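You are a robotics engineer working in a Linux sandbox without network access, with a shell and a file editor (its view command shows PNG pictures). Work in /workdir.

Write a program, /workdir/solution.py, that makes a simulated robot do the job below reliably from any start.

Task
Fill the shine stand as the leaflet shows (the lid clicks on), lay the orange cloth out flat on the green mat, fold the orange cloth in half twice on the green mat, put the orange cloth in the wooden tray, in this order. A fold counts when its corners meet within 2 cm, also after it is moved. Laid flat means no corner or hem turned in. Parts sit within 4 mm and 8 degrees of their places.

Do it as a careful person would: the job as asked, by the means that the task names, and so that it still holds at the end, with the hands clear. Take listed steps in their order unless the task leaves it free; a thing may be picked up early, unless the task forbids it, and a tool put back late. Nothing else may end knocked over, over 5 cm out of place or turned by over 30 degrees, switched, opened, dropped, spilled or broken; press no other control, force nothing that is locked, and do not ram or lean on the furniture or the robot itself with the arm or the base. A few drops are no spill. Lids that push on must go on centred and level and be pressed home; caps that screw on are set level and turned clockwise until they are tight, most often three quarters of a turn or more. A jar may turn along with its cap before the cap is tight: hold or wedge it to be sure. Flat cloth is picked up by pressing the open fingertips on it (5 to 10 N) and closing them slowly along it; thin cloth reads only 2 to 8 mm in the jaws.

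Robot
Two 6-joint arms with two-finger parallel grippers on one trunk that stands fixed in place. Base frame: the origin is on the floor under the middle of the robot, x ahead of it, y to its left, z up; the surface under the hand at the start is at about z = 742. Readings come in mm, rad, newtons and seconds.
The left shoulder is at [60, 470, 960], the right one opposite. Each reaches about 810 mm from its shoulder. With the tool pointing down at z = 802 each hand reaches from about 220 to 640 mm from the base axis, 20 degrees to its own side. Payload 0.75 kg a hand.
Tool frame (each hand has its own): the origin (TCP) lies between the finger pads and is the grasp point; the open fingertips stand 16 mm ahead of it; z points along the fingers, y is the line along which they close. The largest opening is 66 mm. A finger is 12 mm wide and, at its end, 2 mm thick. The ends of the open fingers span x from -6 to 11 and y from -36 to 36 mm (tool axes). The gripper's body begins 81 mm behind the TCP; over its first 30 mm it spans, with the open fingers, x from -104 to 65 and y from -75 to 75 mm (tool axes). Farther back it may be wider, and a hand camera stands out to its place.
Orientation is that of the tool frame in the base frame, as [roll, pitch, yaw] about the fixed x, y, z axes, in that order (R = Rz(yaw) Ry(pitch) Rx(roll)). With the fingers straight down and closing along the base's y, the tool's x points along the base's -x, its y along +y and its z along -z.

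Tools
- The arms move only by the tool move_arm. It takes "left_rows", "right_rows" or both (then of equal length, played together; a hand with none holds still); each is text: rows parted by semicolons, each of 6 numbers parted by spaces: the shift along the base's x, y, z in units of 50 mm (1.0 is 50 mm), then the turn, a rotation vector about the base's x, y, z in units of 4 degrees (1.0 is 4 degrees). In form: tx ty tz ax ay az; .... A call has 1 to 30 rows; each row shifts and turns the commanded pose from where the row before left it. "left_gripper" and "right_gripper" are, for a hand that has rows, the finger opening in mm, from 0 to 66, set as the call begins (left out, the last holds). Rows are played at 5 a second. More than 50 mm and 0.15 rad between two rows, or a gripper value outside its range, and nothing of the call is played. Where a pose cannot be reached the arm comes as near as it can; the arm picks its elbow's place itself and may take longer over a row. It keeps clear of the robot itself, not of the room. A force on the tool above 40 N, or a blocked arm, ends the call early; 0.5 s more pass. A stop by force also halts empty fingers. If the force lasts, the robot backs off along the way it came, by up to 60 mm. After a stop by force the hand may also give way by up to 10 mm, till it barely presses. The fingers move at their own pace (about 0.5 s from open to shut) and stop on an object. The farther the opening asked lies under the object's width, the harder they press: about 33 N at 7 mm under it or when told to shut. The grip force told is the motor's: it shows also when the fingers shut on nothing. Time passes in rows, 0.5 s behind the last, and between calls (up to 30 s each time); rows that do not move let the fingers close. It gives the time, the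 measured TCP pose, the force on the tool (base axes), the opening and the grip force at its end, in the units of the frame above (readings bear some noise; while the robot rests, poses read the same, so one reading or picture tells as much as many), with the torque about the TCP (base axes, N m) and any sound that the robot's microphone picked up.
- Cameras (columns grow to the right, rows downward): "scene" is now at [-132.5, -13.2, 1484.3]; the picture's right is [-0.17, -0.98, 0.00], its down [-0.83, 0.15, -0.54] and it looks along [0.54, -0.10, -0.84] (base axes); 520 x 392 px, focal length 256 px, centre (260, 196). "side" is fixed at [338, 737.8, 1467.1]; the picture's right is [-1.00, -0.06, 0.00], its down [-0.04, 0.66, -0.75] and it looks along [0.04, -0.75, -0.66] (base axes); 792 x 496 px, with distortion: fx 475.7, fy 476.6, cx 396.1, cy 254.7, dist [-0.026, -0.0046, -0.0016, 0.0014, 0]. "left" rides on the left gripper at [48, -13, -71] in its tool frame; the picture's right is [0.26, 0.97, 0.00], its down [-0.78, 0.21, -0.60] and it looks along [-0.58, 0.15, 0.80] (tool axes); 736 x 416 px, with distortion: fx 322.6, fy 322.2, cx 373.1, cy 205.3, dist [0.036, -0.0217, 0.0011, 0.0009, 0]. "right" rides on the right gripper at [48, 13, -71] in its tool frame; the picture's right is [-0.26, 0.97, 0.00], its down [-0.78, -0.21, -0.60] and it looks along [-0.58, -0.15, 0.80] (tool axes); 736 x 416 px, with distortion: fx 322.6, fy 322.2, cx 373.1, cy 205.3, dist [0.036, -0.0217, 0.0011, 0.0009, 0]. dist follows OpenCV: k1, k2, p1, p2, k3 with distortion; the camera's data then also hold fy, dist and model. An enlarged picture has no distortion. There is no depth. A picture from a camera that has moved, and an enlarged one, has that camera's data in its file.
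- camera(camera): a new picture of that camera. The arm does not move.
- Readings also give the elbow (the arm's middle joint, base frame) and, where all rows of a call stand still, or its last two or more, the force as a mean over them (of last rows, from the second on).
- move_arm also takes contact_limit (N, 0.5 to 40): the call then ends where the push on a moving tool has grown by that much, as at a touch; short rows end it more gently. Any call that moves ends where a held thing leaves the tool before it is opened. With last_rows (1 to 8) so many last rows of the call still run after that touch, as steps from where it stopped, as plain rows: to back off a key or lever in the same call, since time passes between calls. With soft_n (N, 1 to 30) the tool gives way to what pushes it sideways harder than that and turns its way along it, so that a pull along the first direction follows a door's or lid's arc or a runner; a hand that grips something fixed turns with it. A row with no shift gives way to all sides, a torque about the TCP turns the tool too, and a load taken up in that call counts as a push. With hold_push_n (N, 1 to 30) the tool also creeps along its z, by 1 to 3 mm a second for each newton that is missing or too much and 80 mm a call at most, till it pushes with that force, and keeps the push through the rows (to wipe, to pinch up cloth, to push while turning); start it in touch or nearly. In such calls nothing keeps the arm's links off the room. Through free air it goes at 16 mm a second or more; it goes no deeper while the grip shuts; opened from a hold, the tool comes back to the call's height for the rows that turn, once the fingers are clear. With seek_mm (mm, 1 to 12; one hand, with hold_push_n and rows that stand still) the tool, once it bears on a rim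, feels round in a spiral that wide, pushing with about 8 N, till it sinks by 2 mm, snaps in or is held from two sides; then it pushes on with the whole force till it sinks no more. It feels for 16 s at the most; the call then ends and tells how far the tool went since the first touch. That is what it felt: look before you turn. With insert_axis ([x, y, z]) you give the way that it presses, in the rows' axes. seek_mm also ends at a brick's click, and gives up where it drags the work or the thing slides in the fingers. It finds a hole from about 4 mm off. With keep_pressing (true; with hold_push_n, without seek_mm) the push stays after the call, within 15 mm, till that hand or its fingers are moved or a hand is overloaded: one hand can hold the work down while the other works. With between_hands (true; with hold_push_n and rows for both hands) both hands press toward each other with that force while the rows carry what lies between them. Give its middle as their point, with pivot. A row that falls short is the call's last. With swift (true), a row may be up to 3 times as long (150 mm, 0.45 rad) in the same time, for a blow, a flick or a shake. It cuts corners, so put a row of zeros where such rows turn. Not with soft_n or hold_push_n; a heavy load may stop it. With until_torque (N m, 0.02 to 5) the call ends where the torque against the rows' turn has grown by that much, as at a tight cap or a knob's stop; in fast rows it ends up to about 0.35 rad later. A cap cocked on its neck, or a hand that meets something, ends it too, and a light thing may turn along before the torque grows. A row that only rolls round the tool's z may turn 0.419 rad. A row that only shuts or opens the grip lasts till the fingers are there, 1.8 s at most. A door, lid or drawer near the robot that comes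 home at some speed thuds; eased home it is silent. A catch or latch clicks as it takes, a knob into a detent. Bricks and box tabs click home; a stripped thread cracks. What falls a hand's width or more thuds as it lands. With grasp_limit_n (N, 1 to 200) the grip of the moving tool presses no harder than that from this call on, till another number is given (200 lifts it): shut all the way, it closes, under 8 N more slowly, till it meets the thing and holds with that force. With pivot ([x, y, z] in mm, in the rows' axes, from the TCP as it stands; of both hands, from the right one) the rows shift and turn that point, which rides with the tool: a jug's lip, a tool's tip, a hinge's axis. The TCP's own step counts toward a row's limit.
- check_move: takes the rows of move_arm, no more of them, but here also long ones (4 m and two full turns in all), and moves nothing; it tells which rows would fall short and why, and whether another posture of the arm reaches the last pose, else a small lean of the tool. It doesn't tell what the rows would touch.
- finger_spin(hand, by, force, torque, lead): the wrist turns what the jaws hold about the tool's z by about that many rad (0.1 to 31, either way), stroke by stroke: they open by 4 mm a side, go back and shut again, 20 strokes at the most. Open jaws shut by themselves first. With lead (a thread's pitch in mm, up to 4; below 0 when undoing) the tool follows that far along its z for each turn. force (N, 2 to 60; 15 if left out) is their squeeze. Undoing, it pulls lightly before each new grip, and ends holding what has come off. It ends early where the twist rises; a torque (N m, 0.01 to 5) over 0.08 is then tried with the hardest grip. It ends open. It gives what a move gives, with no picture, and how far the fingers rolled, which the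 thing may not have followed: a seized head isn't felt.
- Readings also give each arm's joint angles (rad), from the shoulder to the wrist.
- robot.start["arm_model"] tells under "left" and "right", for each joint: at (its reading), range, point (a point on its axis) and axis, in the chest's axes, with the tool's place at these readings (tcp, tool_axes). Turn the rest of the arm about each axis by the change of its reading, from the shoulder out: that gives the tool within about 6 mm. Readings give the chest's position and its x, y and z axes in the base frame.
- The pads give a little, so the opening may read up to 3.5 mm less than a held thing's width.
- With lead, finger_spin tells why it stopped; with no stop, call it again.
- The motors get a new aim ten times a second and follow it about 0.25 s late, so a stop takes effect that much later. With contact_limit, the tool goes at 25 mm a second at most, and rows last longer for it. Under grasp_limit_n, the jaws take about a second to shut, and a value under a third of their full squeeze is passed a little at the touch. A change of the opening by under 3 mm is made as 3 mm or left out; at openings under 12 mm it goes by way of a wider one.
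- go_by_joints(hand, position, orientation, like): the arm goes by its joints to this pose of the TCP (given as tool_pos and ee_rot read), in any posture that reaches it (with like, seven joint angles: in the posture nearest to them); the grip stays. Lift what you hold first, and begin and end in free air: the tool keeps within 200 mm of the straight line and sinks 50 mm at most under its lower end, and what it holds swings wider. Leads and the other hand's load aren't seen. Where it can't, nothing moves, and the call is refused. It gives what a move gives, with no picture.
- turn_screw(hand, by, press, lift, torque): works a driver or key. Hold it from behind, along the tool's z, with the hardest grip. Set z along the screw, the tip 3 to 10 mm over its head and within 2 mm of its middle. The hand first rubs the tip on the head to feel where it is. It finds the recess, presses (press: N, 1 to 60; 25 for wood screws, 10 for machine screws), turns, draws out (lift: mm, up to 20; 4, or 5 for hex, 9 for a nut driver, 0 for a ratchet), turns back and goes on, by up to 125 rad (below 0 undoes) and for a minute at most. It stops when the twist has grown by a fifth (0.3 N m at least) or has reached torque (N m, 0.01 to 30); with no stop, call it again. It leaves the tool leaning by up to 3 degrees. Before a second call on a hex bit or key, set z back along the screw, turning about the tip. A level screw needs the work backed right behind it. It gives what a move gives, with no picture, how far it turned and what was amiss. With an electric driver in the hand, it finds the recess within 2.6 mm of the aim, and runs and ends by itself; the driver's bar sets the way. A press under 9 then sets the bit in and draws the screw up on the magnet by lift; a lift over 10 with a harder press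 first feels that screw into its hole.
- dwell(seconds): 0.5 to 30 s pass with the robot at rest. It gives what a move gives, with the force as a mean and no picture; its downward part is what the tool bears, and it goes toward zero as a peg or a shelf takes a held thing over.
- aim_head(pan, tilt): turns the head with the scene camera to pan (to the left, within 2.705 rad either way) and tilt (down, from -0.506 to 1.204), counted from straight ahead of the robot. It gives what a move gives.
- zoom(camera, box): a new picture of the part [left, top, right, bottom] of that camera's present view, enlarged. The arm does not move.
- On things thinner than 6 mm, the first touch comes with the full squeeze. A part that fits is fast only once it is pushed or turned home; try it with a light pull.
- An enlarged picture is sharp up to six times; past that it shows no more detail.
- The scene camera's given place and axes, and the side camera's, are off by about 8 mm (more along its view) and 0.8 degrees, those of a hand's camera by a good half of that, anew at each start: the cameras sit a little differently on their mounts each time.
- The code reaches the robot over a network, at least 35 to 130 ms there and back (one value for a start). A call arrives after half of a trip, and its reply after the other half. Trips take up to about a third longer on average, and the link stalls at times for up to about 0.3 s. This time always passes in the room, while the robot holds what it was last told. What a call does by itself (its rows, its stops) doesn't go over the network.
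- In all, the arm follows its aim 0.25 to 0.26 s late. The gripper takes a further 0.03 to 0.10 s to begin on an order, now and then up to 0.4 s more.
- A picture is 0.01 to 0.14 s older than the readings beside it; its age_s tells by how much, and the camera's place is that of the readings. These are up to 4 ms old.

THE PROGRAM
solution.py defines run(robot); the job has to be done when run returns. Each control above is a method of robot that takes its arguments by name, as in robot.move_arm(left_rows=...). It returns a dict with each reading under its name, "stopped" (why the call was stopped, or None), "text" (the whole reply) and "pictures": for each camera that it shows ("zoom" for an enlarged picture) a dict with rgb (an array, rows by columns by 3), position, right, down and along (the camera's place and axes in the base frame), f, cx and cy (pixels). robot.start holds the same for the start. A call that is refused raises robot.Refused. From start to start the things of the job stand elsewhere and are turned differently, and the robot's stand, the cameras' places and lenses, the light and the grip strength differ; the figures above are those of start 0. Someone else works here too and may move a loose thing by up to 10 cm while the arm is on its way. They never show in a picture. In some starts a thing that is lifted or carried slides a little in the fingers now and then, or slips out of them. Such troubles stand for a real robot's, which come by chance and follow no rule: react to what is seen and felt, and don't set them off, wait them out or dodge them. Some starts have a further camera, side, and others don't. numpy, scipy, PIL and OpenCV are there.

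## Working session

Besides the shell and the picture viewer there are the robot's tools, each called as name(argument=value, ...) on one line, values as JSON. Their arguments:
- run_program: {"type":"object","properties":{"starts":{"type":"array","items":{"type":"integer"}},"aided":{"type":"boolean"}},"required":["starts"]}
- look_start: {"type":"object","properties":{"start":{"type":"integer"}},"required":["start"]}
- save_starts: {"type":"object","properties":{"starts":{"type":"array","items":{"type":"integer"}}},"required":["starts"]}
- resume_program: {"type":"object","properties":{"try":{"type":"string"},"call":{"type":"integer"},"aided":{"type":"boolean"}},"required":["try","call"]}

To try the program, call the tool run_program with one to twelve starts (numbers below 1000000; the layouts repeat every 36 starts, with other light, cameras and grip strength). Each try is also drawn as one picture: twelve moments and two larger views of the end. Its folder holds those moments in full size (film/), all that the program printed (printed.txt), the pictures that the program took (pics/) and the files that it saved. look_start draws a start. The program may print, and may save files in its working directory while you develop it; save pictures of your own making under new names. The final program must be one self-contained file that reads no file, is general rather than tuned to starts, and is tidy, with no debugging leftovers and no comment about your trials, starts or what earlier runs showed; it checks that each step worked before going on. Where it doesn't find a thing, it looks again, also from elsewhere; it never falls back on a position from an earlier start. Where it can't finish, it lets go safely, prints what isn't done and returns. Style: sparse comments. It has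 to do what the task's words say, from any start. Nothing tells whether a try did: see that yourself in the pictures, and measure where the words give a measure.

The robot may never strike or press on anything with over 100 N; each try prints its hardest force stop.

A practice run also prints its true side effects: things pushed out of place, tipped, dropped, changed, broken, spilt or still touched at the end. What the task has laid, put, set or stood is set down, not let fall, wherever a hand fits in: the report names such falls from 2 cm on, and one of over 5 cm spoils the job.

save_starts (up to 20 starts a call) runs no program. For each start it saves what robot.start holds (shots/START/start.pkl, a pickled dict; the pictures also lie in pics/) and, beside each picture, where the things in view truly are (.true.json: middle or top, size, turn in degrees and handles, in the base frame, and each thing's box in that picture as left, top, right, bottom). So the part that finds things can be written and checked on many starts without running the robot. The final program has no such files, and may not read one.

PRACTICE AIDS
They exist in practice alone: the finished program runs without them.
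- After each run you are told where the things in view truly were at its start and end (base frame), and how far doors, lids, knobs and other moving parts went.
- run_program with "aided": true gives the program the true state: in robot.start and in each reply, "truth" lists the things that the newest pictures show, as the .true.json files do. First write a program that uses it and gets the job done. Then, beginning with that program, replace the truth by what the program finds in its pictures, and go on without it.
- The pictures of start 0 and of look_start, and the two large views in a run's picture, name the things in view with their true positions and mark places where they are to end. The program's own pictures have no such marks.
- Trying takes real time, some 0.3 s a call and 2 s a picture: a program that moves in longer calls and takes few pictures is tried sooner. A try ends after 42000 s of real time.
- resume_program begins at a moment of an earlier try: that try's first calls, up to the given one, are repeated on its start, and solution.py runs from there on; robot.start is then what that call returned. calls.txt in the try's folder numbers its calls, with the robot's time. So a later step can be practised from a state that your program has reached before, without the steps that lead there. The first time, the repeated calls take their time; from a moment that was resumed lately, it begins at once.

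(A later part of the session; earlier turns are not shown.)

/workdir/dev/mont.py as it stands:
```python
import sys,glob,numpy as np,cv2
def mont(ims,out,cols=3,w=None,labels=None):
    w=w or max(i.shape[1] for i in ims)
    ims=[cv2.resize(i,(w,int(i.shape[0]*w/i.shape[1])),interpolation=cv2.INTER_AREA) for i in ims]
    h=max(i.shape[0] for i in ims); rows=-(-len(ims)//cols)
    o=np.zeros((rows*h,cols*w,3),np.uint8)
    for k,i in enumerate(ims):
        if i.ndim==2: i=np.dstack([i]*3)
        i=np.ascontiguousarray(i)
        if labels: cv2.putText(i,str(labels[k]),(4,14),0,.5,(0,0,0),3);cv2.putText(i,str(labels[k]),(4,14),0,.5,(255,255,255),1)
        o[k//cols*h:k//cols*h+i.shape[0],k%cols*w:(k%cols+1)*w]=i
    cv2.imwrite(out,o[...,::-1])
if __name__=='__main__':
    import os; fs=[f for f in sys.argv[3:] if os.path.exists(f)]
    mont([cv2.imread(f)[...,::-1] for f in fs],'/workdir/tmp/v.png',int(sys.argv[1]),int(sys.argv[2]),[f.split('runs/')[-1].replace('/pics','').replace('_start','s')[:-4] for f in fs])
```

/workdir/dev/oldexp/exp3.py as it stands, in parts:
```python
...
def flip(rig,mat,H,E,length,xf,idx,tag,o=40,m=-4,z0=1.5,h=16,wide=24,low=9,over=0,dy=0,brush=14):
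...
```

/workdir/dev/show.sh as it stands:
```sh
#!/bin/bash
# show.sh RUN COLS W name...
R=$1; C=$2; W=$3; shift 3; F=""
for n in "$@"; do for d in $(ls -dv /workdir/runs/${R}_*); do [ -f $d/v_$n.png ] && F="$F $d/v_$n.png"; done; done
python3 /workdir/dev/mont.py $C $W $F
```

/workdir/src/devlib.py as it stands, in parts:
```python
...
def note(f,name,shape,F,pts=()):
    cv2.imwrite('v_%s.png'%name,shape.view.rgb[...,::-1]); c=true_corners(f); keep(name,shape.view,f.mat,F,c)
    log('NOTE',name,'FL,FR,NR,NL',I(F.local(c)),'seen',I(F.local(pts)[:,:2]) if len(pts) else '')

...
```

View /workdir/tmp/v.png

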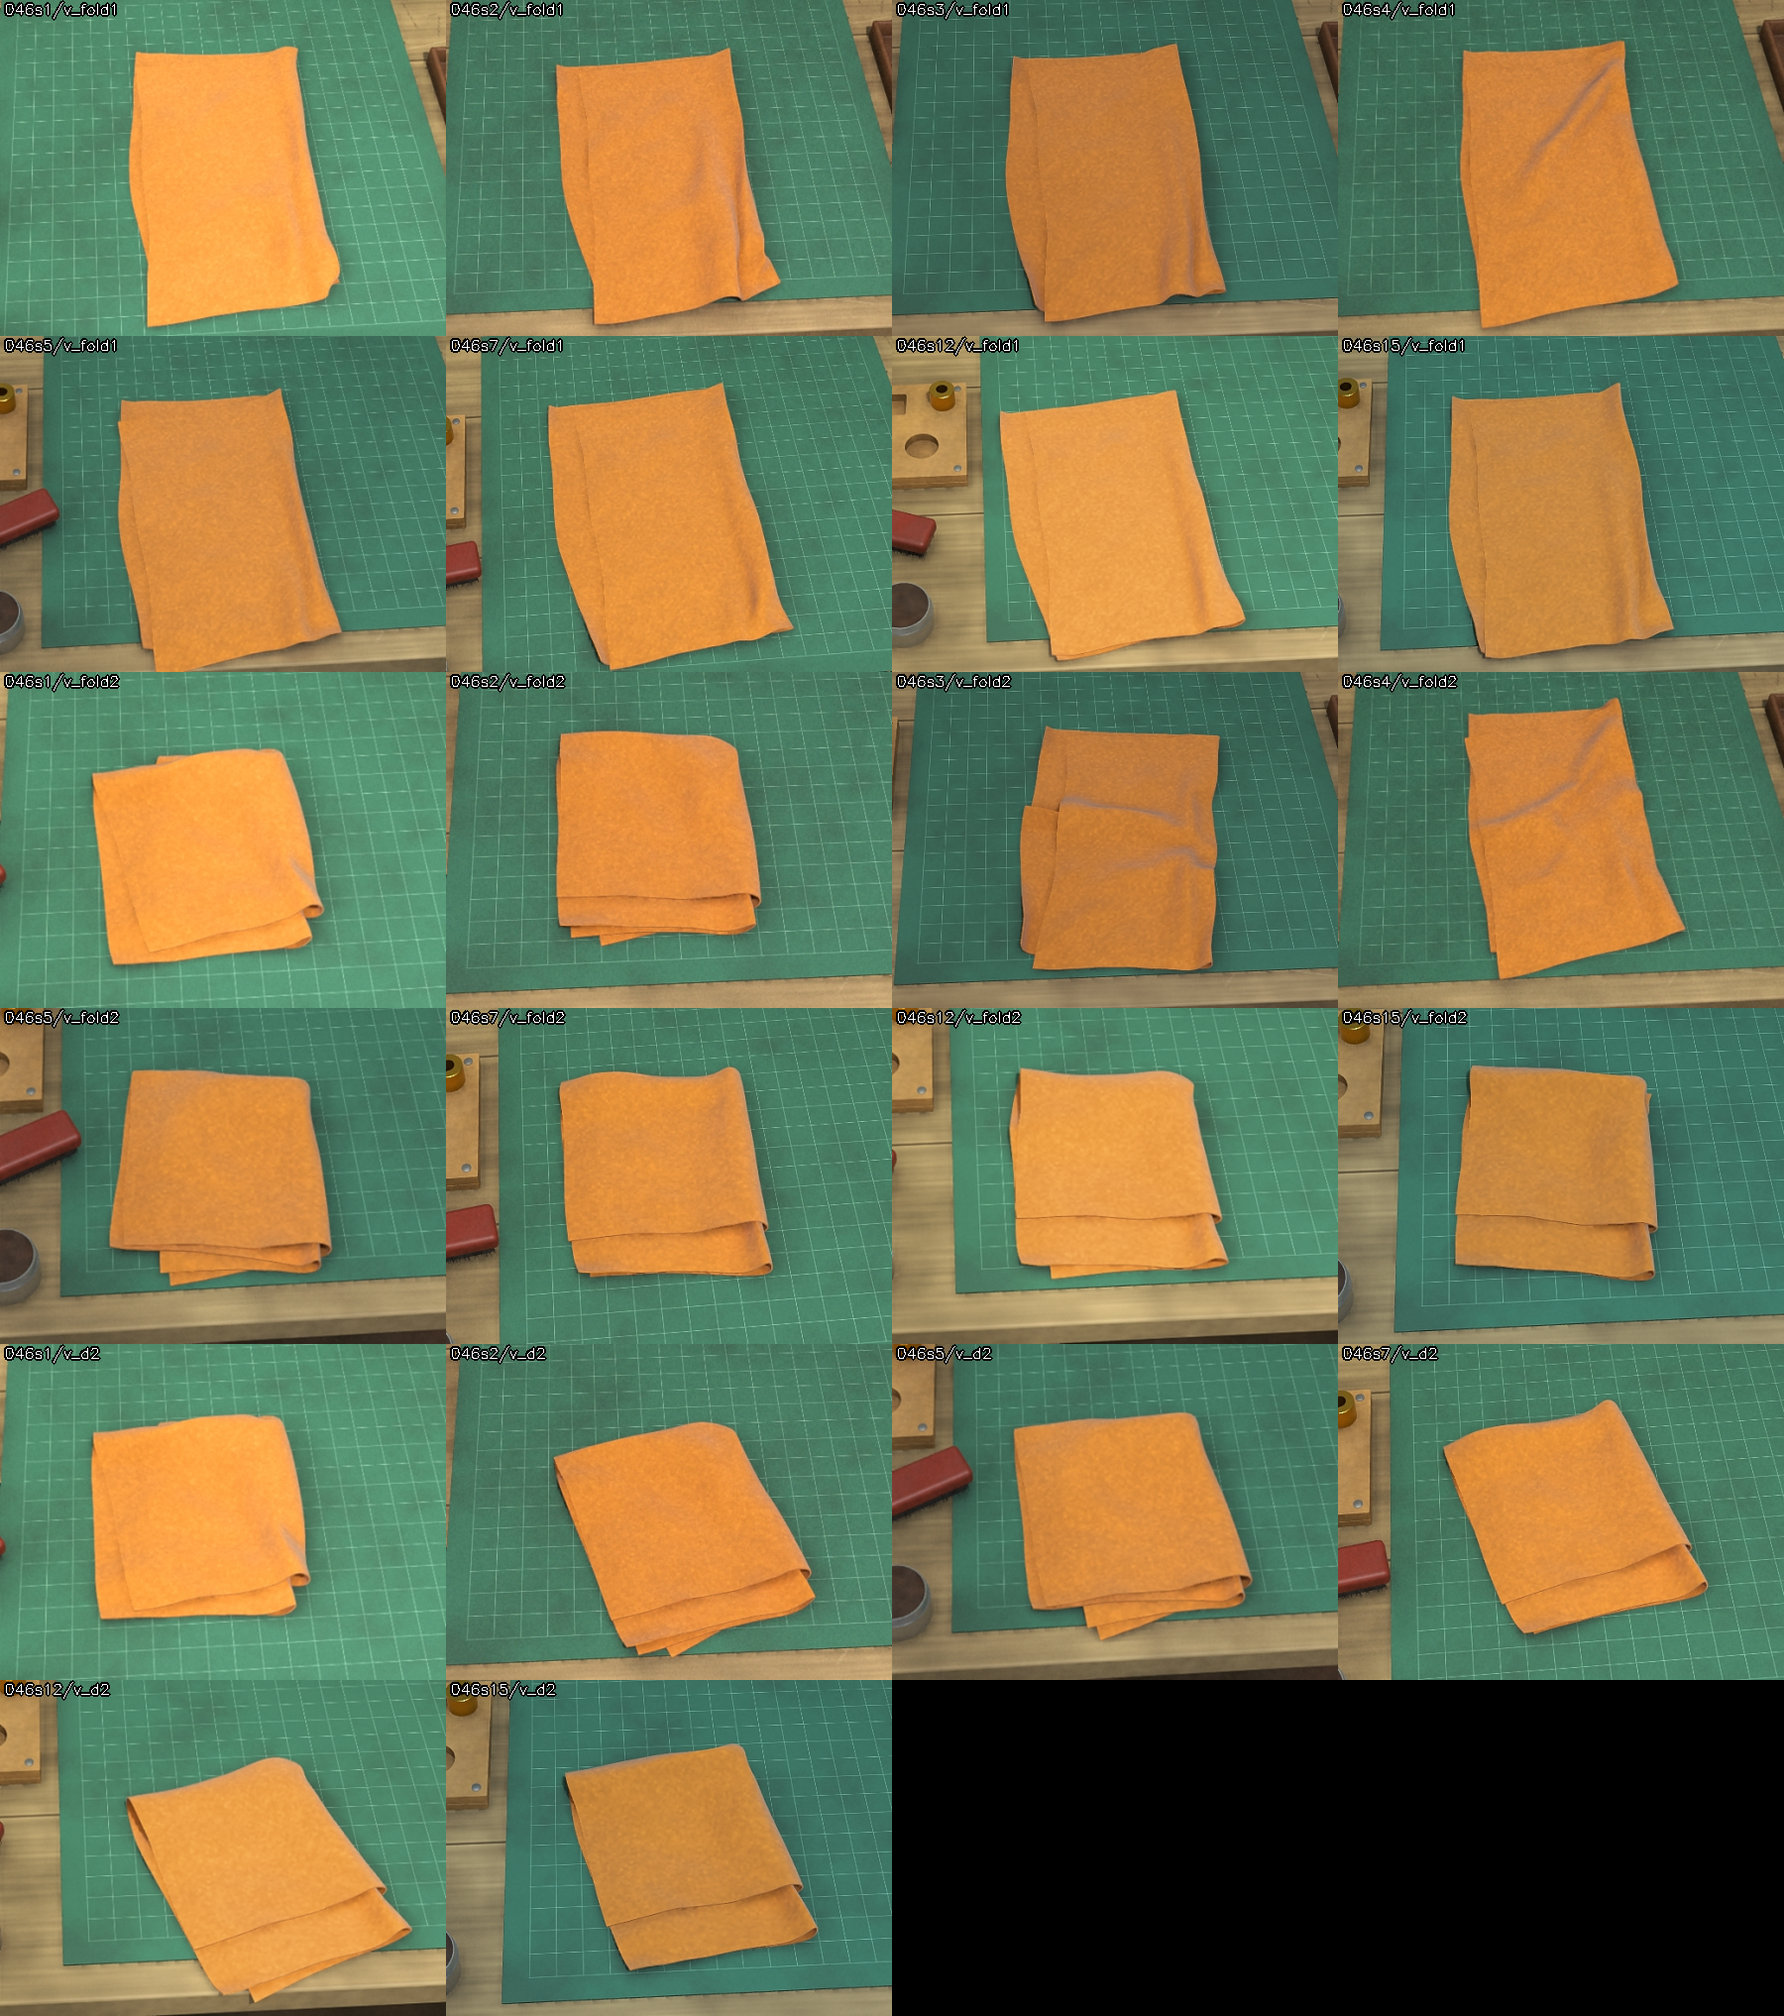

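```bash
cd /workdir
ls shots/1/pics shots/7/pics shots/14/pics | tr '\n' ' '; grep -n "ROBOT_BASE" src/*.py; cat src/clear.py; python3 dev/mont.py 2 900 $(ls shots/{1,7,14,5}/pics/*side.png 2>/dev/null | head -2) shots/1/pics/*scene.png shots/5/pics/*scene.png
```

```text
shots/1/pics: 000_left.json 000_left.png 000_left.true.json 000_right.json 000_right.png 000_right.true.json 000_scene.json 000_scene.png 000_scene.true.json 000_side.json 000_side.png 000_side.true.json  shots/14/pics: 000_left.json 000_left.png 000_left.true.json 000_right.json 000_right.png 000_right.true.json 000_scene.json 000_scene.png 000_scene.true.json 000_side.json 000_side.png 000_side.true.json  shots/7/pics: 000_left.json 000_left.png 000_left.true.json 000_right.json 000_right.png 000_right.true.json 000_scene.json 000_scene.png 000_scene.true.json 000_side.json 000_side.png 000_side.true.json src/fill.py:10:ROBOT_BASE = Solid(Pose([-120, 0, 0]), (300, 700), 0, 870)
src/fill.py:46:        self.stand, self.fixed = None, [ROBOT_BASE]
from core import *

# ---------------------------------------------------------------- clearance

class Solid:
    """An upright box with rounded upright edges, from the table to top; a cylinder if half is zero."""

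    def __init__(self, pose, half, radius, top):
        self.pose, self.half, self.radius, self.top = pose, np.array(half, float), radius, top

    def distance(self, points):
        side = box_distance(self.pose.local(points), self.half, self.radius)
        above = points[:, 2] - self.top
        return np.where((side > 0) & (above > 0), np.hypot(side, above), np.maximum(side, above))


def post(point, radius, top):
    return Solid(Pose(point), (0, 0), radius, top)


def block(low, high, pitch=14.0):
    axes = [np.linspace(a, b, int(np.ceil(abs(b - a) / pitch)) + 1) for a, b in zip(low, high)]
    return np.stack(np.meshgrid(*axes), -1).reshape(-1, 3)


HAND_BODY = [block((-38, -76, -112), (32, 76, -78)), block((-110, -24, -160), (-38, 24, -81)),
             block((30, -30, -90), (64, 30, -56)), block((-40, -38, -230), (36, 38, -112), 24)]


def hand_pieces(opening):
    """The hand as convex clouds of points in the tool's frame."""
    finger = np.concatenate([block((-5 - 0.32 * back, opening / 2, 16 - back),
                                   (10 + 0.28 * back, opening / 2 + min(2.5 + 0.57 * back, 42), 16 - back), 7)
                             for back in (0, 4, 9, 16, 25, 36, 49, 64, 80)])
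    return [finger, finger * [1, -1, 1]] + HAND_BODY


def hand_points(opening):
    return np.concatenate(hand_pieces(opening))


def hide_arm(view, arm):
    """Marks what the arm covers in a picture from the head."""
    shoulder, elbow, wrist = (block(point - 35, point + 35, 70) + arm.calibration[12:]
                              for point in arm.chain(arm.joints + arm.calibration[:6])[1][1:4])
    links = [np.r_[shoulder, elbow], np.r_[elbow, wrist]]
    for points in links + [arm.pose.apply(piece) for piece in hand_pieces(arm.opening)]:
        cv2.fillConvexPoly(view.hidden, cv2.convexHull(np.int32(np.clip(view.project(points), -9999, 9999))), 1)


def clearance(pose, solids, points):
    points = pose.apply(points)
    return min([solid.distance(points).min() for solid in solids], default=999.0)
```

View /workdir/tmp/v.png

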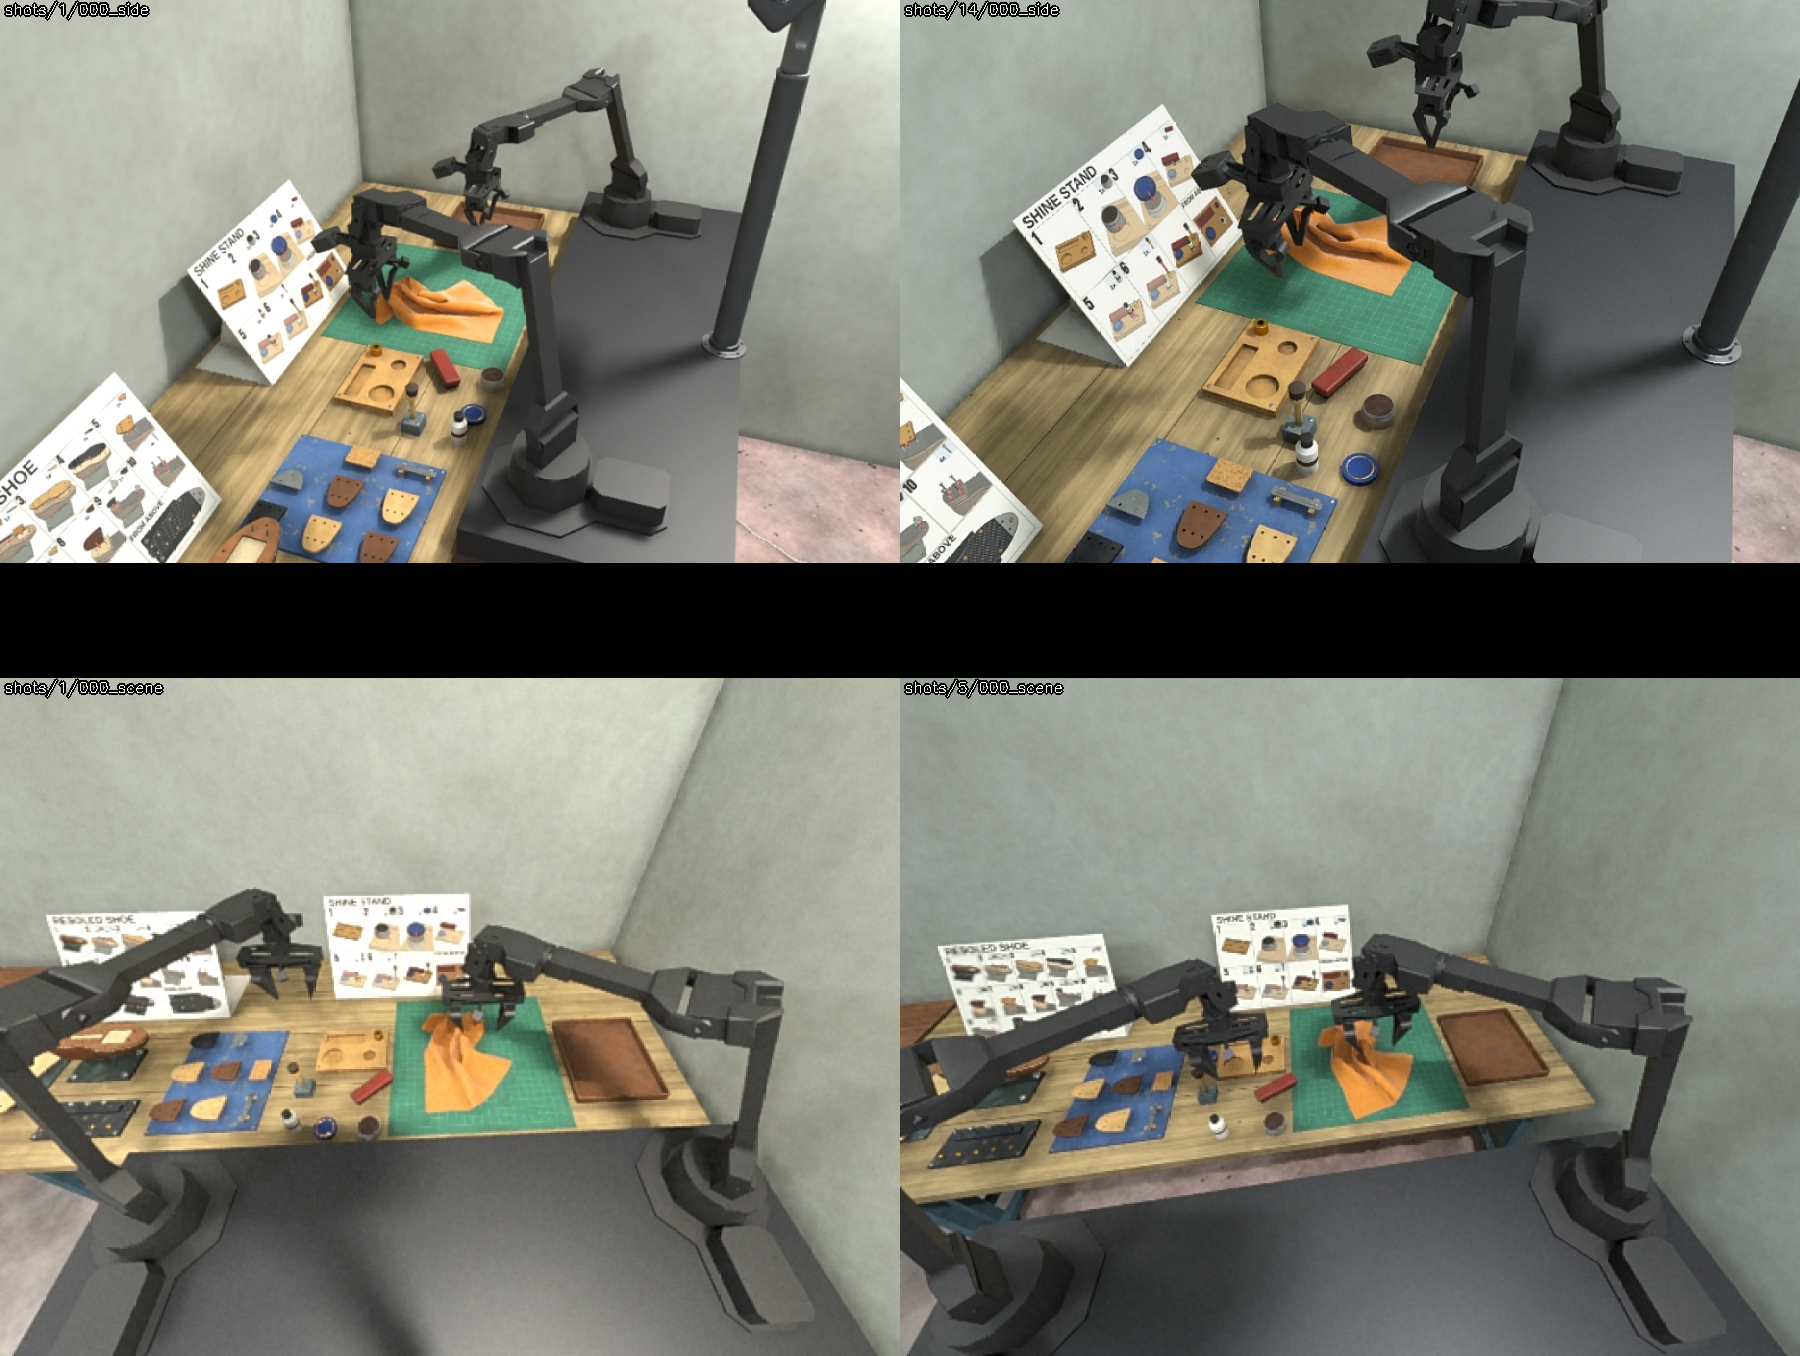

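```bash
cd /workdir && for d in $(ls -dv runs/039_* runs/040_*); do echo "${d##*/}: $(grep -E 'NOTE (fold1|fold2|flip)|lift2|RESULT' $d/log.txt | sed 's/FL,FR,NR,NL//; s/seen.*//; s/NOTE//' | cut -c1-90 | head -6 | tr '\n' '|')"; done; cat dev/oldexp/exp9.py; sed -n '/def fold_once/,/def find_tray/p' dev/cloth_d2.py | head -60; sed -n '/^class Hem/,/^class Folding/p' dev/cloth_d2.py; ls runs/040_start1/*.png
```

```text
039_start2: RESULT flat 0.97| fold1  [[-147,87,1],[-138,-208,1],[-146,-216,1],[-148,79,2]] |RESULT f1 xy 11 3d 11 [[-1, -7, 1], [-8, -7, 0]]|RESULT grip r2.5 l2.5|
039_start3: RESULT flat 1.0| fold1  [[-152,110,1],[-162,-185,1],[-165,-195,1],[-143,101,5]] |RESULT f1 xy 13 3d 13 [[8, -9, 4], [-3, -9, 0]]|RESULT grip r10.8 l10.2|
039_start6: RESULT flat 0.99| fold1  [[-150,99,1],[-153,-194,1],[-156,-206,1],[-142,91,5]] |RESULT f1 xy 12 3d 12 [[8, -7, 4], [-2, -12, 0]]|RESULT grip r7.3 l3.0|
039_start9: RESULT flat 1.0| fold1  [[-162,93,1],[-158,-202,1],[-157,-211,3],[-153,85,4]] |RESULT f1 xy 12 3d 12 [[9, -7, 3], [1, -8, 2]]|RESULT grip r3.1 l5.2|
039_start10: RESULT flat 1.0| fold1  [[-148,106,1],[-155,-188,1],[-158,-198,1],[-143,97,3]] |RESULT f1 xy 10 3d 10 [[4, -9, 2], [-3, -9, 0]]|RESULT grip r2.3 l8.4|
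039_start11: RESULT flat 0.99| fold1  [[-150,76,1],[-128,-217,1],[-120,-227,7],[-140,67,4]] |RESULT f1 xy 13 3d 14 [[10, -8, 3], [8, -9, 6]]|RESULT grip r3.1 l2.4|
040_start0: RESULT flat 1.0| fold1  [[-155,102,1],[-156,-193,1],[-152,-202,3],[-147,92,3]] |RESULT f1 xy 13 3d 13 [[8, -9, 2], [4, -8, 2]]|RESULT grip r3.5 l2.3|RESULT l2.0|RESULT f2 A xy 31 3d 31|
040_start1: RESULT flat 1.0| fold1  [[-91,106,1],[-101,-189,1],[-103,-198,1],[-85,97,3]] |RESULT f1 xy 11 3d 11 [[5, -9, 2], [-2, -8, 0]]|RESULT grip r1.8 l3.2|RESULT l3.2|RESULT f2 B xy 23 3d 27|
040_start2: RESULT flat 0.99| fold1  [[-162,105,1],[-151,-193,1],[-145,-199,4],[-154,87,4]] |RESULT f1 xy 20 3d 20 [[7, -18, 3], [5, -6, 3]]|RESULT grip r2.5 l2.7|RESULT l2.7|RESULT f2 A xy 36 3d 36|
040_start3: RESULT flat 0.99| fold1  [[-153,110,1],[-159,-184,1],[-162,-193,1],[-144,101,4]] |RESULT f1 xy 13 3d 13 [[8, -9, 3], [-3, -8, 0]]|RESULT grip r3.3 l3.9|RESULT l3.9|RESULT f2 B xy 22 3d 29|
040_start4: RESULT flat 0.99| fold1  [[-151,103,1],[-156,-189,1],[-159,-201,1],[-145,95,4]] |RESULT f1 xy 12 3d 12 [[5, -8, 3], [-3, -11, 0]]|RESULT grip r4.4 l8.3|RESULT l8.3|RESULT f2 A xy 156 3d 156|
040_start5: RESULT flat 0.99| fold1  [[-202,151,1],[-206,-146,1],[-207,-154,2],[-197,143,3]] |RESULT f1 xy 9 3d 10 [[5, -7, 2], [0, -8, 1]]|RESULT grip r4.1 l4.9|RESULT l4.9|RESULT f2 B xy 22 3d 30|
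040_start7: 
040_start8: RESULT flat 1.0| fold1  [[-164,164,1],[-165,-130,1],[-166,-139,2],[-159,159,3]] |RESULT f1 xy 9 3d 9 [[5, -4, 2], [0, -9, 1]]|RESULT grip r9.0 l2.4|RESULT l2.4|RESULT f2 B xy 24 3d 25|
040_start10: RESULT flat 1.0| fold1  [[-153,106,1],[-151,-190,1],[-153,-200,1],[-149,95,4]] |RESULT f1 xy 12 3d 12 [[3, -11, 3], [-2, -9, 0]]|RESULT grip r2.3 l2.3|RESULT l2.3|RESULT f2 A xy 48 3d 48|
040_start11: RESULT flat 0.99| fold1  [[-154,99,1],[-156,-195,1],[-153,-206,3],[-143,92,4]] |RESULT f1 xy 13 3d 13 [[11, -6, 3], [3, -10, 2]]|RESULT grip r7.3 l2.8|RESULT l2.8|RESULT f2 B xy 28 3d 29|
040_start12: RESULT flat 0.98| fold1  [[-188,181,1],[-197,-113,1],[-204,-119,1],[-176,171,13]] |RESULT f1 xy 16 3d 20 [[11, -10, 12], [-7, -5, 0]]|RESULT grip r2.4 l1.4|RESULT l1.4|RESULT f2 A xy 122 3d 122|
040_start15: RESULT flat 1.0| fold1  [[-151,153,1],[-142,-142,1],[-135,-153,3],[-143,137,3]] |RESULT f1 xy 18 3d 18 [[7, -16, 2], [6, -11, 2]]|RESULT grip r8.4 l2.9|RESULT l2.9|RESULT f2 B xy 16 3d 18|
from exp8 import *
def T4(f,C,tag):
    c=true_corners(f); log('TR',tag,spread(c,2),I(C.local(c)))
def flip3(f,s,how,short=10,h=21,x0=-32):
    rig=f.rig; frame,hem,held=take2(f,s); thick=f.left.opening>4.5
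    xf=frame.local([frame.p[0],min(-110,f.mat.p[1]+28),MAT_Z])[0]; r=103; T=110; xh=xf-254+.43*T
    hem.carry(frame,(20,60),(xh+30,.8*T),(xh,T),(xf-36-r,T),step=20,rest=2); log('RESULT l%.1f'%f.left.opening)
    laid=f.see(frame.apply([xf-30,0,0]),160); end=laid.corner_toward(frame,(1,-1)).p; q=frame.local(laid.edge[norm(laid.edge-end)<30])
    C=frame@Pose([q[:,0].max(),q[:,1].min(),0]); G=C@Pose([-short-6*thick,-held[1],0]); T4(f,C,'apex')
    cv2.imwrite('v_hand.png',hand_view(rig,f.left).rgb[...,::-1])
    hem.carry(G,(x0-.6*r,.8*T),(x0-.3*r,.56*T),(x0-.09*r,.3*T+4),(x0,h),step=15); st(rig,'over')
    hem.go(hem.at(G,x0,h),grip=26)
    if how=='A':
        hem.go(hem.at(G,18,h),step=10); hem.go({a:a.aim.shifted(UP*30) for a in hem.arms},step=15)
        hem.go(hem.at(G,-32,45,wider=14),grip=0); hem.go(hem.at(G,-32,20,wider=14),hem.at(G,-32,6,wider=14),step=8,free=False); hem.go(hem.at(G,-32,6,wider=14),push=-2*UP)
        hem.go(hem.at(G,-15,6,wider=14),rows=2,grip=34,push=-2*UP)
    else:
        hem.go(hem.at(G,-10,h-2),hem.at(G,2,12),hem.at(G,8,6),step=8,free=False)
    hem.go({a:a.aim.shifted(UP*40) for a in hem.arms},step=15); hem.leave(G,-19)
    s=f.see(G.apply([-70,0,0]),150); cv2.imwrite('v_fold2.png',s.view.rgb[...,::-1]); T4(f,C,'fold2'); log('RESULT f2',how,spread(true_corners(f),2)); keep('fold2',s.view,f.mat,C,true_corners(f)); checkpoint(rig,f.mat,'fold2')
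    return s
def tow_path(start,goal,lag=115.0,radii=(80.0,200.0)):
    "frames of the towed corner (x = outward diagonal), turning right"
    a,b=(F.apply([-lag,-r,0]) for F,r in zip((start,goal),radii))
    mid=heading(b-a)+np.arcsin(np.clip((radii[1]-radii[0])/norm(b-a),-1,1))
    out=[]
    for c,r,t0,t1 in ((a,radii[0],start.yaw,mid),(b,radii[1],mid,mid+wrap(goal.yaw-mid))):
        out+=[Pose(at_height(c,MAT_Z),rot_z(t))@Pose([lag,r,0]) for t in np.linspace(t0,t1,int(abs(t1-t0)/.11)+2)]
        if c is a: k=len(out)
    return out[:k]+[out[k-1].shifted((out[k].p-out[k-1].p)*u) for u in np.linspace(0,1,10)[1:-1]]+out[k:]
def stow2(f,s,how):
    rig,arm=f.rig,f.right; tray=f.find_tray(); box,size=s.box()
    if how=='open':
        E=Pose(s.edge_at(box@Pose(np.zeros(3),rot_z(np.pi)),10),box.R@rot_z(np.pi/2))
        at=lambda F,x,z,roll=0.:finger_pose(F,F.apply([x,0,z]),-1,0,rad(roll))
        rig.move({arm:[at(E,18,120),at(E,18,50,-10)]},grip=44); f.pinch(s,{arm:at(E,18,4,-10)},1.2,5,22*E.R[:,0]); log('RESULT r%.1f'%arm.opening)
        rig.move({arm:[at(E,-25,60),at(tray,165,65),at(tray,90,65)]},step=15); snap(rig,'mid',tray.apply([130,0,0]),220)
        rig.move({arm:[at(tray,0,45),at(tray,-36,26,25),at(tray,-42,16,35)]},step=15)
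        rig.move({arm:[arm.aim]},grip=44)
    else:
        c=s.extremes()[3]; K=Pose(c.p,box.R); d=np.arctan2(size[1],size[0])
        if how=='squeeze': F=K@Pose(np.zeros(3),rot_z(np.pi/4))@Pose([-24,0,0],rot_z(-np.pi/2)); o,z,roll,sw,side=60,1,0,0,1
        else: F=K@Pose([-13,-17,0],rot_z(np.pi)); o,z,roll,sw,side=34,4,-10,17,-1
        g=hand_at(arm,F,[0,0,z],side,rad(roll)); rig.move({arm:[g.shifted(120*UP),g.shifted(50*UP)]},grip=o)
        f.pinch(s,{arm:g},1.2,5,sw*F.R[:,0]); log('RESULT r%.1f'%arm.opening)
        S=Pose(F.apply([sw,0,0]),box.R@rot_z(d)); rel=Pose(np.zeros(3),S.R.T@F.R)
        G=Pose(tray.p,tray.R@rot_z(rad(-90-128)))@Pose([norm(S.p-box.p)+3,0,0])
        path=tow_path(S,G); poses=[]
        for Q in path:
            out=box_distance(tray.local(Q.p),np.array([114,128]),0)
            poses.append(hand_at(arm,Q@rel,[0,0,min(np.interp(out,[20,90],[48,18]),16+norm((Q.p-G.p)[:2])/3)],side))
        k=len(path)//3
        rig.move({arm:poses[:k]},step=25); snap(rig,'turn',path[k].apply([-100,0,0]),220); log('RESULT turn',spread(true_corners(f),2))
        rig.move({arm:poses[k:-5]},step=25); snap(rig,'mid',tray.apply([80,0,0]),220); log('RESULT mid',spread(true_corners(f),2))
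        rig.move({arm:poses[-5:]},step=25)
        rig.move({arm:[arm.aim]},grip=44)
    rig.move({arm:[arm.aim.shifted(-80*arm.aim.R[:,2])]},step=15); rig.move({arm:[arm.tool([330,-250,1030],0)]})
    rig.park(arm); snap(rig,'tray',tray.p,170); c=true_corners(f); log('RESULT tray',how,spread(c,2)); log('TR tray',I(c-c[2]),rig.robot.truth['orange cloth']['top_z'])
    def fold_once(self, shape):
        """Lifts the near hem, lays the far one down in front, and brings the near one back onto it."""
        left, right = (corner.p for corner in shape.extremes()[:2])
        inset = INSET * unit(left - right)
        frame, hem = self.take_hem(shape, self.rig.arms, left - inset, right + inset, ONE_LAYER)
        hem.carry(frame, (110, 170), (130, 300), (120, 352), step=30)
        place = Pose([392, min(-170, self.mat.p[1] - 5), MAT_Z], self.mat.R)
        hem.trail(place, CLOTH_LENGTH - BITE, CLOTH_LENGTH / 2)
        laid = self.see(place.p, 200)
        ends = [laid.corner_toward(place, (-1, side)).p for side in (1, -1)]
        note(self, 'lay1', laid, place, ends)  # DEV
        hem.fold_over(hem_frame(*ends) @ Pose([-P['over'], P['dy'], 0], rot_z(np.radians(P['turn']))), CLOTH_LENGTH / 2, P['roll1'], 3)
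        return self.see(place.apply([40, 0, 0]), 200)

    def fold_again(self, shape):
        """The same across, with both layers of the left end."""
        corners = [corner.p for corner in shape.extremes()]
        spine = hem_frame(corners[3], corners[2])
        depth = -spine.local(corners[0])[0]
        shorter = np.clip(P['depth'] - depth, depth - 20, depth)
        a, b = (shape.edge_at(spine, x) for x in (-P['far'], P['near'] - shorter))
        log('depth %.0f' % depth, 'true', spine.local(true_corners(self))[[0, 3], 0])  # DEV
        frame, hem = self.take_hem(shape, (self.right, self.left), a, b, TWO_LAYERS, P['bite2'], 2.5, P['roll'], P['sweep'])
        hem.carry(frame, (50, 75), step=20, rest=2)
        log('RESULT grip r%.1f l%.1f' % (self.right.opening, self.left.opening)); note(self, 'up', self.see(frame.apply([40, 0, 30]), 140), frame)  # DEV
        sidesnap(self.rig, 'side', frame.apply([40, 0, 40]), 130)  # DEV
        hem.carry(frame, (80, 140), (100, 250), (100, 300), step=25)
        place = Pose([388, min(10, self.mat.p[1] + 190), MAT_Z], rot_z(np.radians(-110))) @ Pose([45, 87, 0])
        hang, half = CLOTH_WIDTH - P['bite2'], CLOTH_WIDTH / 2
        hem.trail(place, hang, half - 45)
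        laid = self.see(place.apply([-20, -60, 0]), 150)
        end = laid.corner_toward(place, (-1, -1)).p
        note(self, 'lay2', laid, place, [end])  # DEV
        hem.carry(place, (half + 8, hang - half + 12), step=25)
        near = place.local(laid.edge[norm(laid.edge - end) < 30]).min(0)
        held = frame.local(shape.edge[norm(shape.edge - corners[0]) < 30]).min(0)
        goal = place @ Pose([near[0] - P['over2'], near[1] + P['dy2'], 0], rot_z(np.radians(P['turn2']))) @ Pose([0, -held[1], 0])
        hem.fold_over(goal, half, P['roll2'], P['z2'])
        self.goal = place @ Pose(at_height(near, 0))  # DEV
        return self.see(goal.apply([70, 0, 0]), 140)

    def find_tray(self):
class Hem:
    """An edge of the cloth between the two hands; the x of its frames points into the cloth."""

    def __init__(self, rig, arms, span):
        self.rig, self.arms, self.span = rig, arms, span

    def at(self, frame, x, z, roll=0.0, wider=0.0):
        half = (self.span + wider) / 2
        return hands_at(self.arms, frame, [[x, half, z], [x, -half, z]], np.radians(roll))

    def go(self, *stations, **options):
        if not self.rig.move({arm: [station[arm] for station in stations] for arm in self.arms}, **options):
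            raise Mishap("a move with the cloth was cut short")

    def carry(self, frame, *places, **options):
        self.go(*(self.at(frame, *place) for place in places), **options)
        if min(arm.opening for arm in self.arms) < ONE_LAYER:
            raise Mishap("the cloth slipped out of the fingers")

    def trail(self, frame, hang, until):
        """Brushes the hanging end along the mat, so that it cannot tuck under, and lays the cloth after it."""
        self.carry(frame, (-85, hang + 40), step=30, rest=5)
        self.carry(frame, (-85, hang + 24), (33, hang - 25), (until + 8, hang - until + until / 14), step=25, rest=2)

    def fold_over(self, frame, half, roll, height):
        """Brings the hem back to the frame's origin and lets it unfurl there."""
        radius = half - 40
        self.carry(frame, (BITE + 0.62 * radius, 0.8 * radius), (BITE + 0.32 * radius, 0.56 * radius, roll / 2),
                   (BITE + 0.1 * radius, 0.3 * radius + 4, roll), step=18)
        last = (BITE - 8, height + 1 + 22 * np.sin(np.radians(roll)), roll)
        self.carry(frame, last, step=8)
        st(self.rig, 'over')  # DEV
        self.go(self.at(frame, *last), grip=44)
        self.go({arm: arm.aim.shifted(-35 * arm.aim.R[:, 2]) for arm in self.arms}, step=12)
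        self.leave(frame, 40)

    def leave(self, frame, x):
        self.go(self.at(frame, x, 70), self.at(frame, x, 150, wider=60), step=25)
        self.rig.park()


class Folding:
runs/040_start1/film.png
runs/040_start1/v_flat.png
runs/040_start1/v_fold1.png
runs/040_start1/v_fold2.png
runs/040_start1/v_hand.png
runs/040_start1/v_lay1.png
runs/040_start1/v_mid.png
runs/040_start1/v_tray.png
runs/040_start1/v_turn.png
```

```bash
cd /workdir; for d in $(ls -dv runs/040_*); do echo "${d##*_}: $(grep -E '^TR (apex|fold2)' $d/log.txt | cut -c4-80 | tr '\n' '|')"; done; sed -n '/^def take2/,/^def flip2/p' dev/oldexp/exp8.py; sed -n '/def take_hem/,/def spread/p' dev/cloth_d2.py | head -16; grep -n "^P = " dev/cloth_d2.py; grep -n "P.update\|P\[" runs/040_start1/solution.py dev/oldexp/exp8.py | head -5 | cut -c1-200; dev/show.sh 040 4 420 fold2
```

```text
start0: apex xy 161 3d 201 [[-163,3,115],[-10,0,1],[-2,0,2],[-163,8,122]]|fold2 xy 31 3d 31 [[-21,-6,9],[-14,-1,1],[-8,-8,1],[8,6,6]]|
start1: apex xy 159 3d 210 [[-159,-2,114],[-11,4,1],[0,3,1],[-158,7,140]]|fold2 xy 23 3d 27 [[-13,10,22],[-11,4,1],[-1,-1,1],[9,16,9]]|
start2: apex xy 166 3d 204 [[-168,17,120],[-2,15,1],[-2,3,1],[-161,28,114]]|fold2 xy 36 3d 36 [[-3,-5,9],[14,16,1],[20,-4,1],[29,13,13]]|
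start3: apex xy 163 3d 200 [[-163,-5,117],[-10,5,1],[0,2,1],[-162,8,114]]|fold2 xy 22 3d 29 [[-2,5,22],[-9,5,1],[0,-1,2],[5,21,20]]|
start4: apex xy 221 3d 221 [[-191,119,1],[-17,5,1],[-2,5,1],[-163,7,121]]|fold2 xy 156 3d 156 [[-91,127,6],[-22,3,1],[-6,-4,1],[-4,16,22]]|
start5: apex xy 155 3d 193 [[-157,-3,113],[-9,1,1],[-2,0,2],[-157,1,117]]|fold2 xy 22 3d 30 [[-18,7,22],[-4,3,1],[3,-2,2],[-5,14,21]]|
start7: 
start8: apex xy 157 3d 201 [[-159,11,113],[-8,3,1],[-3,0,2],[-159,21,127]]|fold2 xy 24 3d 25 [[-12,18,9],[2,7,1],[6,2,1],[6,14,11]]|
start10: apex xy 148 3d 198 [[-148,-8,114],[-6,13,1],[0,4,1],[-147,-9,133]]|fold2 xy 48 3d 48 [[8,-4,4],[18,18,1],[23,7,1],[54,9,8]]|
start11: apex xy 156 3d 206 [[-156,-8,115],[-9,2,1],[0,2,2],[-154,6,139]]|fold2 xy 28 3d 29 [[-4,1,22],[-10,2,1],[-1,-3,1],[14,15,9]]|
start12: apex xy 265 3d 274 [[-267,29,74],[-5,11,1],[-3,2,1],[-178,-2,132]]|fold2 xy 122 3d 122 [[-91,45,4],[-2,9,1],[-1,-2,1],[25,6,3]]|
start15: apex xy 162 3d 212 [[-163,11,124],[-13,0,1],[-2,3,2],[-163,24,139]]|fold2 xy 16 3d 18 [[-6,-4,12],[-10,-2,1],[1,-4,2],[6,2,8]]|
def take2(f,shape):
    corners=[c.p for c in shape.extremes()]; spine=hem_frame(corners[3],corners[2]); depth=-spine.local(corners[0])[0]
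    shorter=np.clip(P['depth']-depth,depth-20,depth); a,b=(shape.edge_at(spine,x) for x in (-P['far'],P['near']-shorter))
    frame,hem=f.take_hem(shape,(f.right,f.left),a,b,1.2,P['bite2'],2.5,P['roll'],P['sweep']); log('RESULT grip r%.1f l%.1f'%(f.right.opening,f.left.opening))
    return frame,hem,frame.local(shape.edge[norm(shape.edge-corners[0])<30]).min(0)
def pairs(f,F,tag,p=None):
    snap(f.rig,tag,F.apply([-20,-30,0]) if p is None else p,170); q=F.local(true_corners(f)); log('PAIR',tag,'NR-FR',I(q[2]-q[1]),'NR',I(q[2]),'NL-FL',I(q[3]-q[0]))
def combs(f,s):
    frame,hem,_=take2(f,s); hem.carry(frame,(80,140),(100,250),(100,300),step=25)
    G=Pose([388,10,MAT_Z],rot_z(rad(-100)))@Pose([45,87,0]); h=254
    def A(x,z,y=0,t=0): w=np.sqrt(hem.span**2-t*t)/2; return hands_at(hem.arms,G,[[x,y+w,z-t/2],[x,y-w,z+t/2]])
    V=dict(std=[(-85,h+24),(33,h-25),(108,h-93)],long=[(-130,h+10),(-70,h-14),(110,h-25),(160,h-75)],
           fromfar=[(-85,h+24,70),(33,h-25),(108,h-93,-20)],fromnear=[(-85,h+24,-30),(33,h-25,40),(108,h-93,60)],
           nearup=[(-85,h+24,0,24),(33,h-25,0,24),(108,h-93)],neardown=[(-85,h+24,0,-24),(33,h-25,0,-24),(108,h-93)],
           deep=[(-130,h+24),(-40,h-25),(40,h-100),(160,h-100)],back=[(140,h+24),(22,h-25),(-53,h-93)],std2=[(-85,h+24),(33,h-25),(108,h-93)])
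    for k,(name,v) in enumerate(V.items()):
        if k: hem.go(A(20,h+20),step=25)
        hem.go(A(v[0][0],h+44,*v[0][2:]),step=30,rest=5)
        if k in(0,4): pairs(f,G,'hang%d'%k); sidesnap(f.rig,'side%d'%k,G.apply([-85,0,130]),260)
        hem.go(*[A(*p) for p in v],step=25,rest=1); pairs(f,G,name)
def tr(f,G,tag,side=True):
    snap(f.rig,tag,G.apply([-30,20,0]),120); c=true_corners(f); log('TR',tag,spread(c,2),I(G.local(c)))
    if side: sidesnap(f.rig,'s'+tag,G.apply([-30,40,10]),110)
def flip2(f,s,how='stroke',x0=-32,h=21):
    def take_hem(self, shape, arms, a, b, least, bite=BITE, z=1.5, roll=0.0, sweep=0.0):
        """Pinches across the edge at a and b, with one finger of each hand beside the cloth."""
        frame, hem, x = hem_frame(a, b), Hem(self.rig, arms, norm(a - b)), bite / 2 - 2
        hem.go(hem.at(frame, x, 150, wider=60), hem.at(frame, x, 70, wider=10), grip=bite + 4)
        self.pinch(shape, hem.at(frame, x, z, roll), least, sweep=sweep * frame.R[:, 0])
        hem.span -= 3
        return frame, hem

    def spread(self, shape):
11:P = dict(dy=-16, turn=-1, over=3, roll1=35, near=20, far=20, over2=-10, dy2=0, roll2=30, bite2=36, z2=6, turn2=0, depth=352, sweep=0, roll=-5, force=7, rows=2, o3=30, roll3=-8, force3=4, sweep3=0)  # DEV
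runs/040_start1/solution.py:4:    i=[0,1,2,3,4,5,7,8,10,11,12,15].index(start_no()); P.update(dy=-13,sweep=20,roll=(-4,-6.5)[i//2%2],over=1)
dev/oldexp/exp8.py:26:    shorter=np.clip(P['depth']-depth,depth-20,depth); a,b=(shape.edge_at(spine,x) for x in (-P['far'],P['near']-shorter))
dev/oldexp/exp8.py:27:    frame,hem=f.take_hem(shape,(f.right,f.left),a,b,1.2,P['bite2'],2.5,P['roll'],P['sweep']); log('RESULT grip r%.1f l%.1f'%(f.right.opening,f.left.opening))
```

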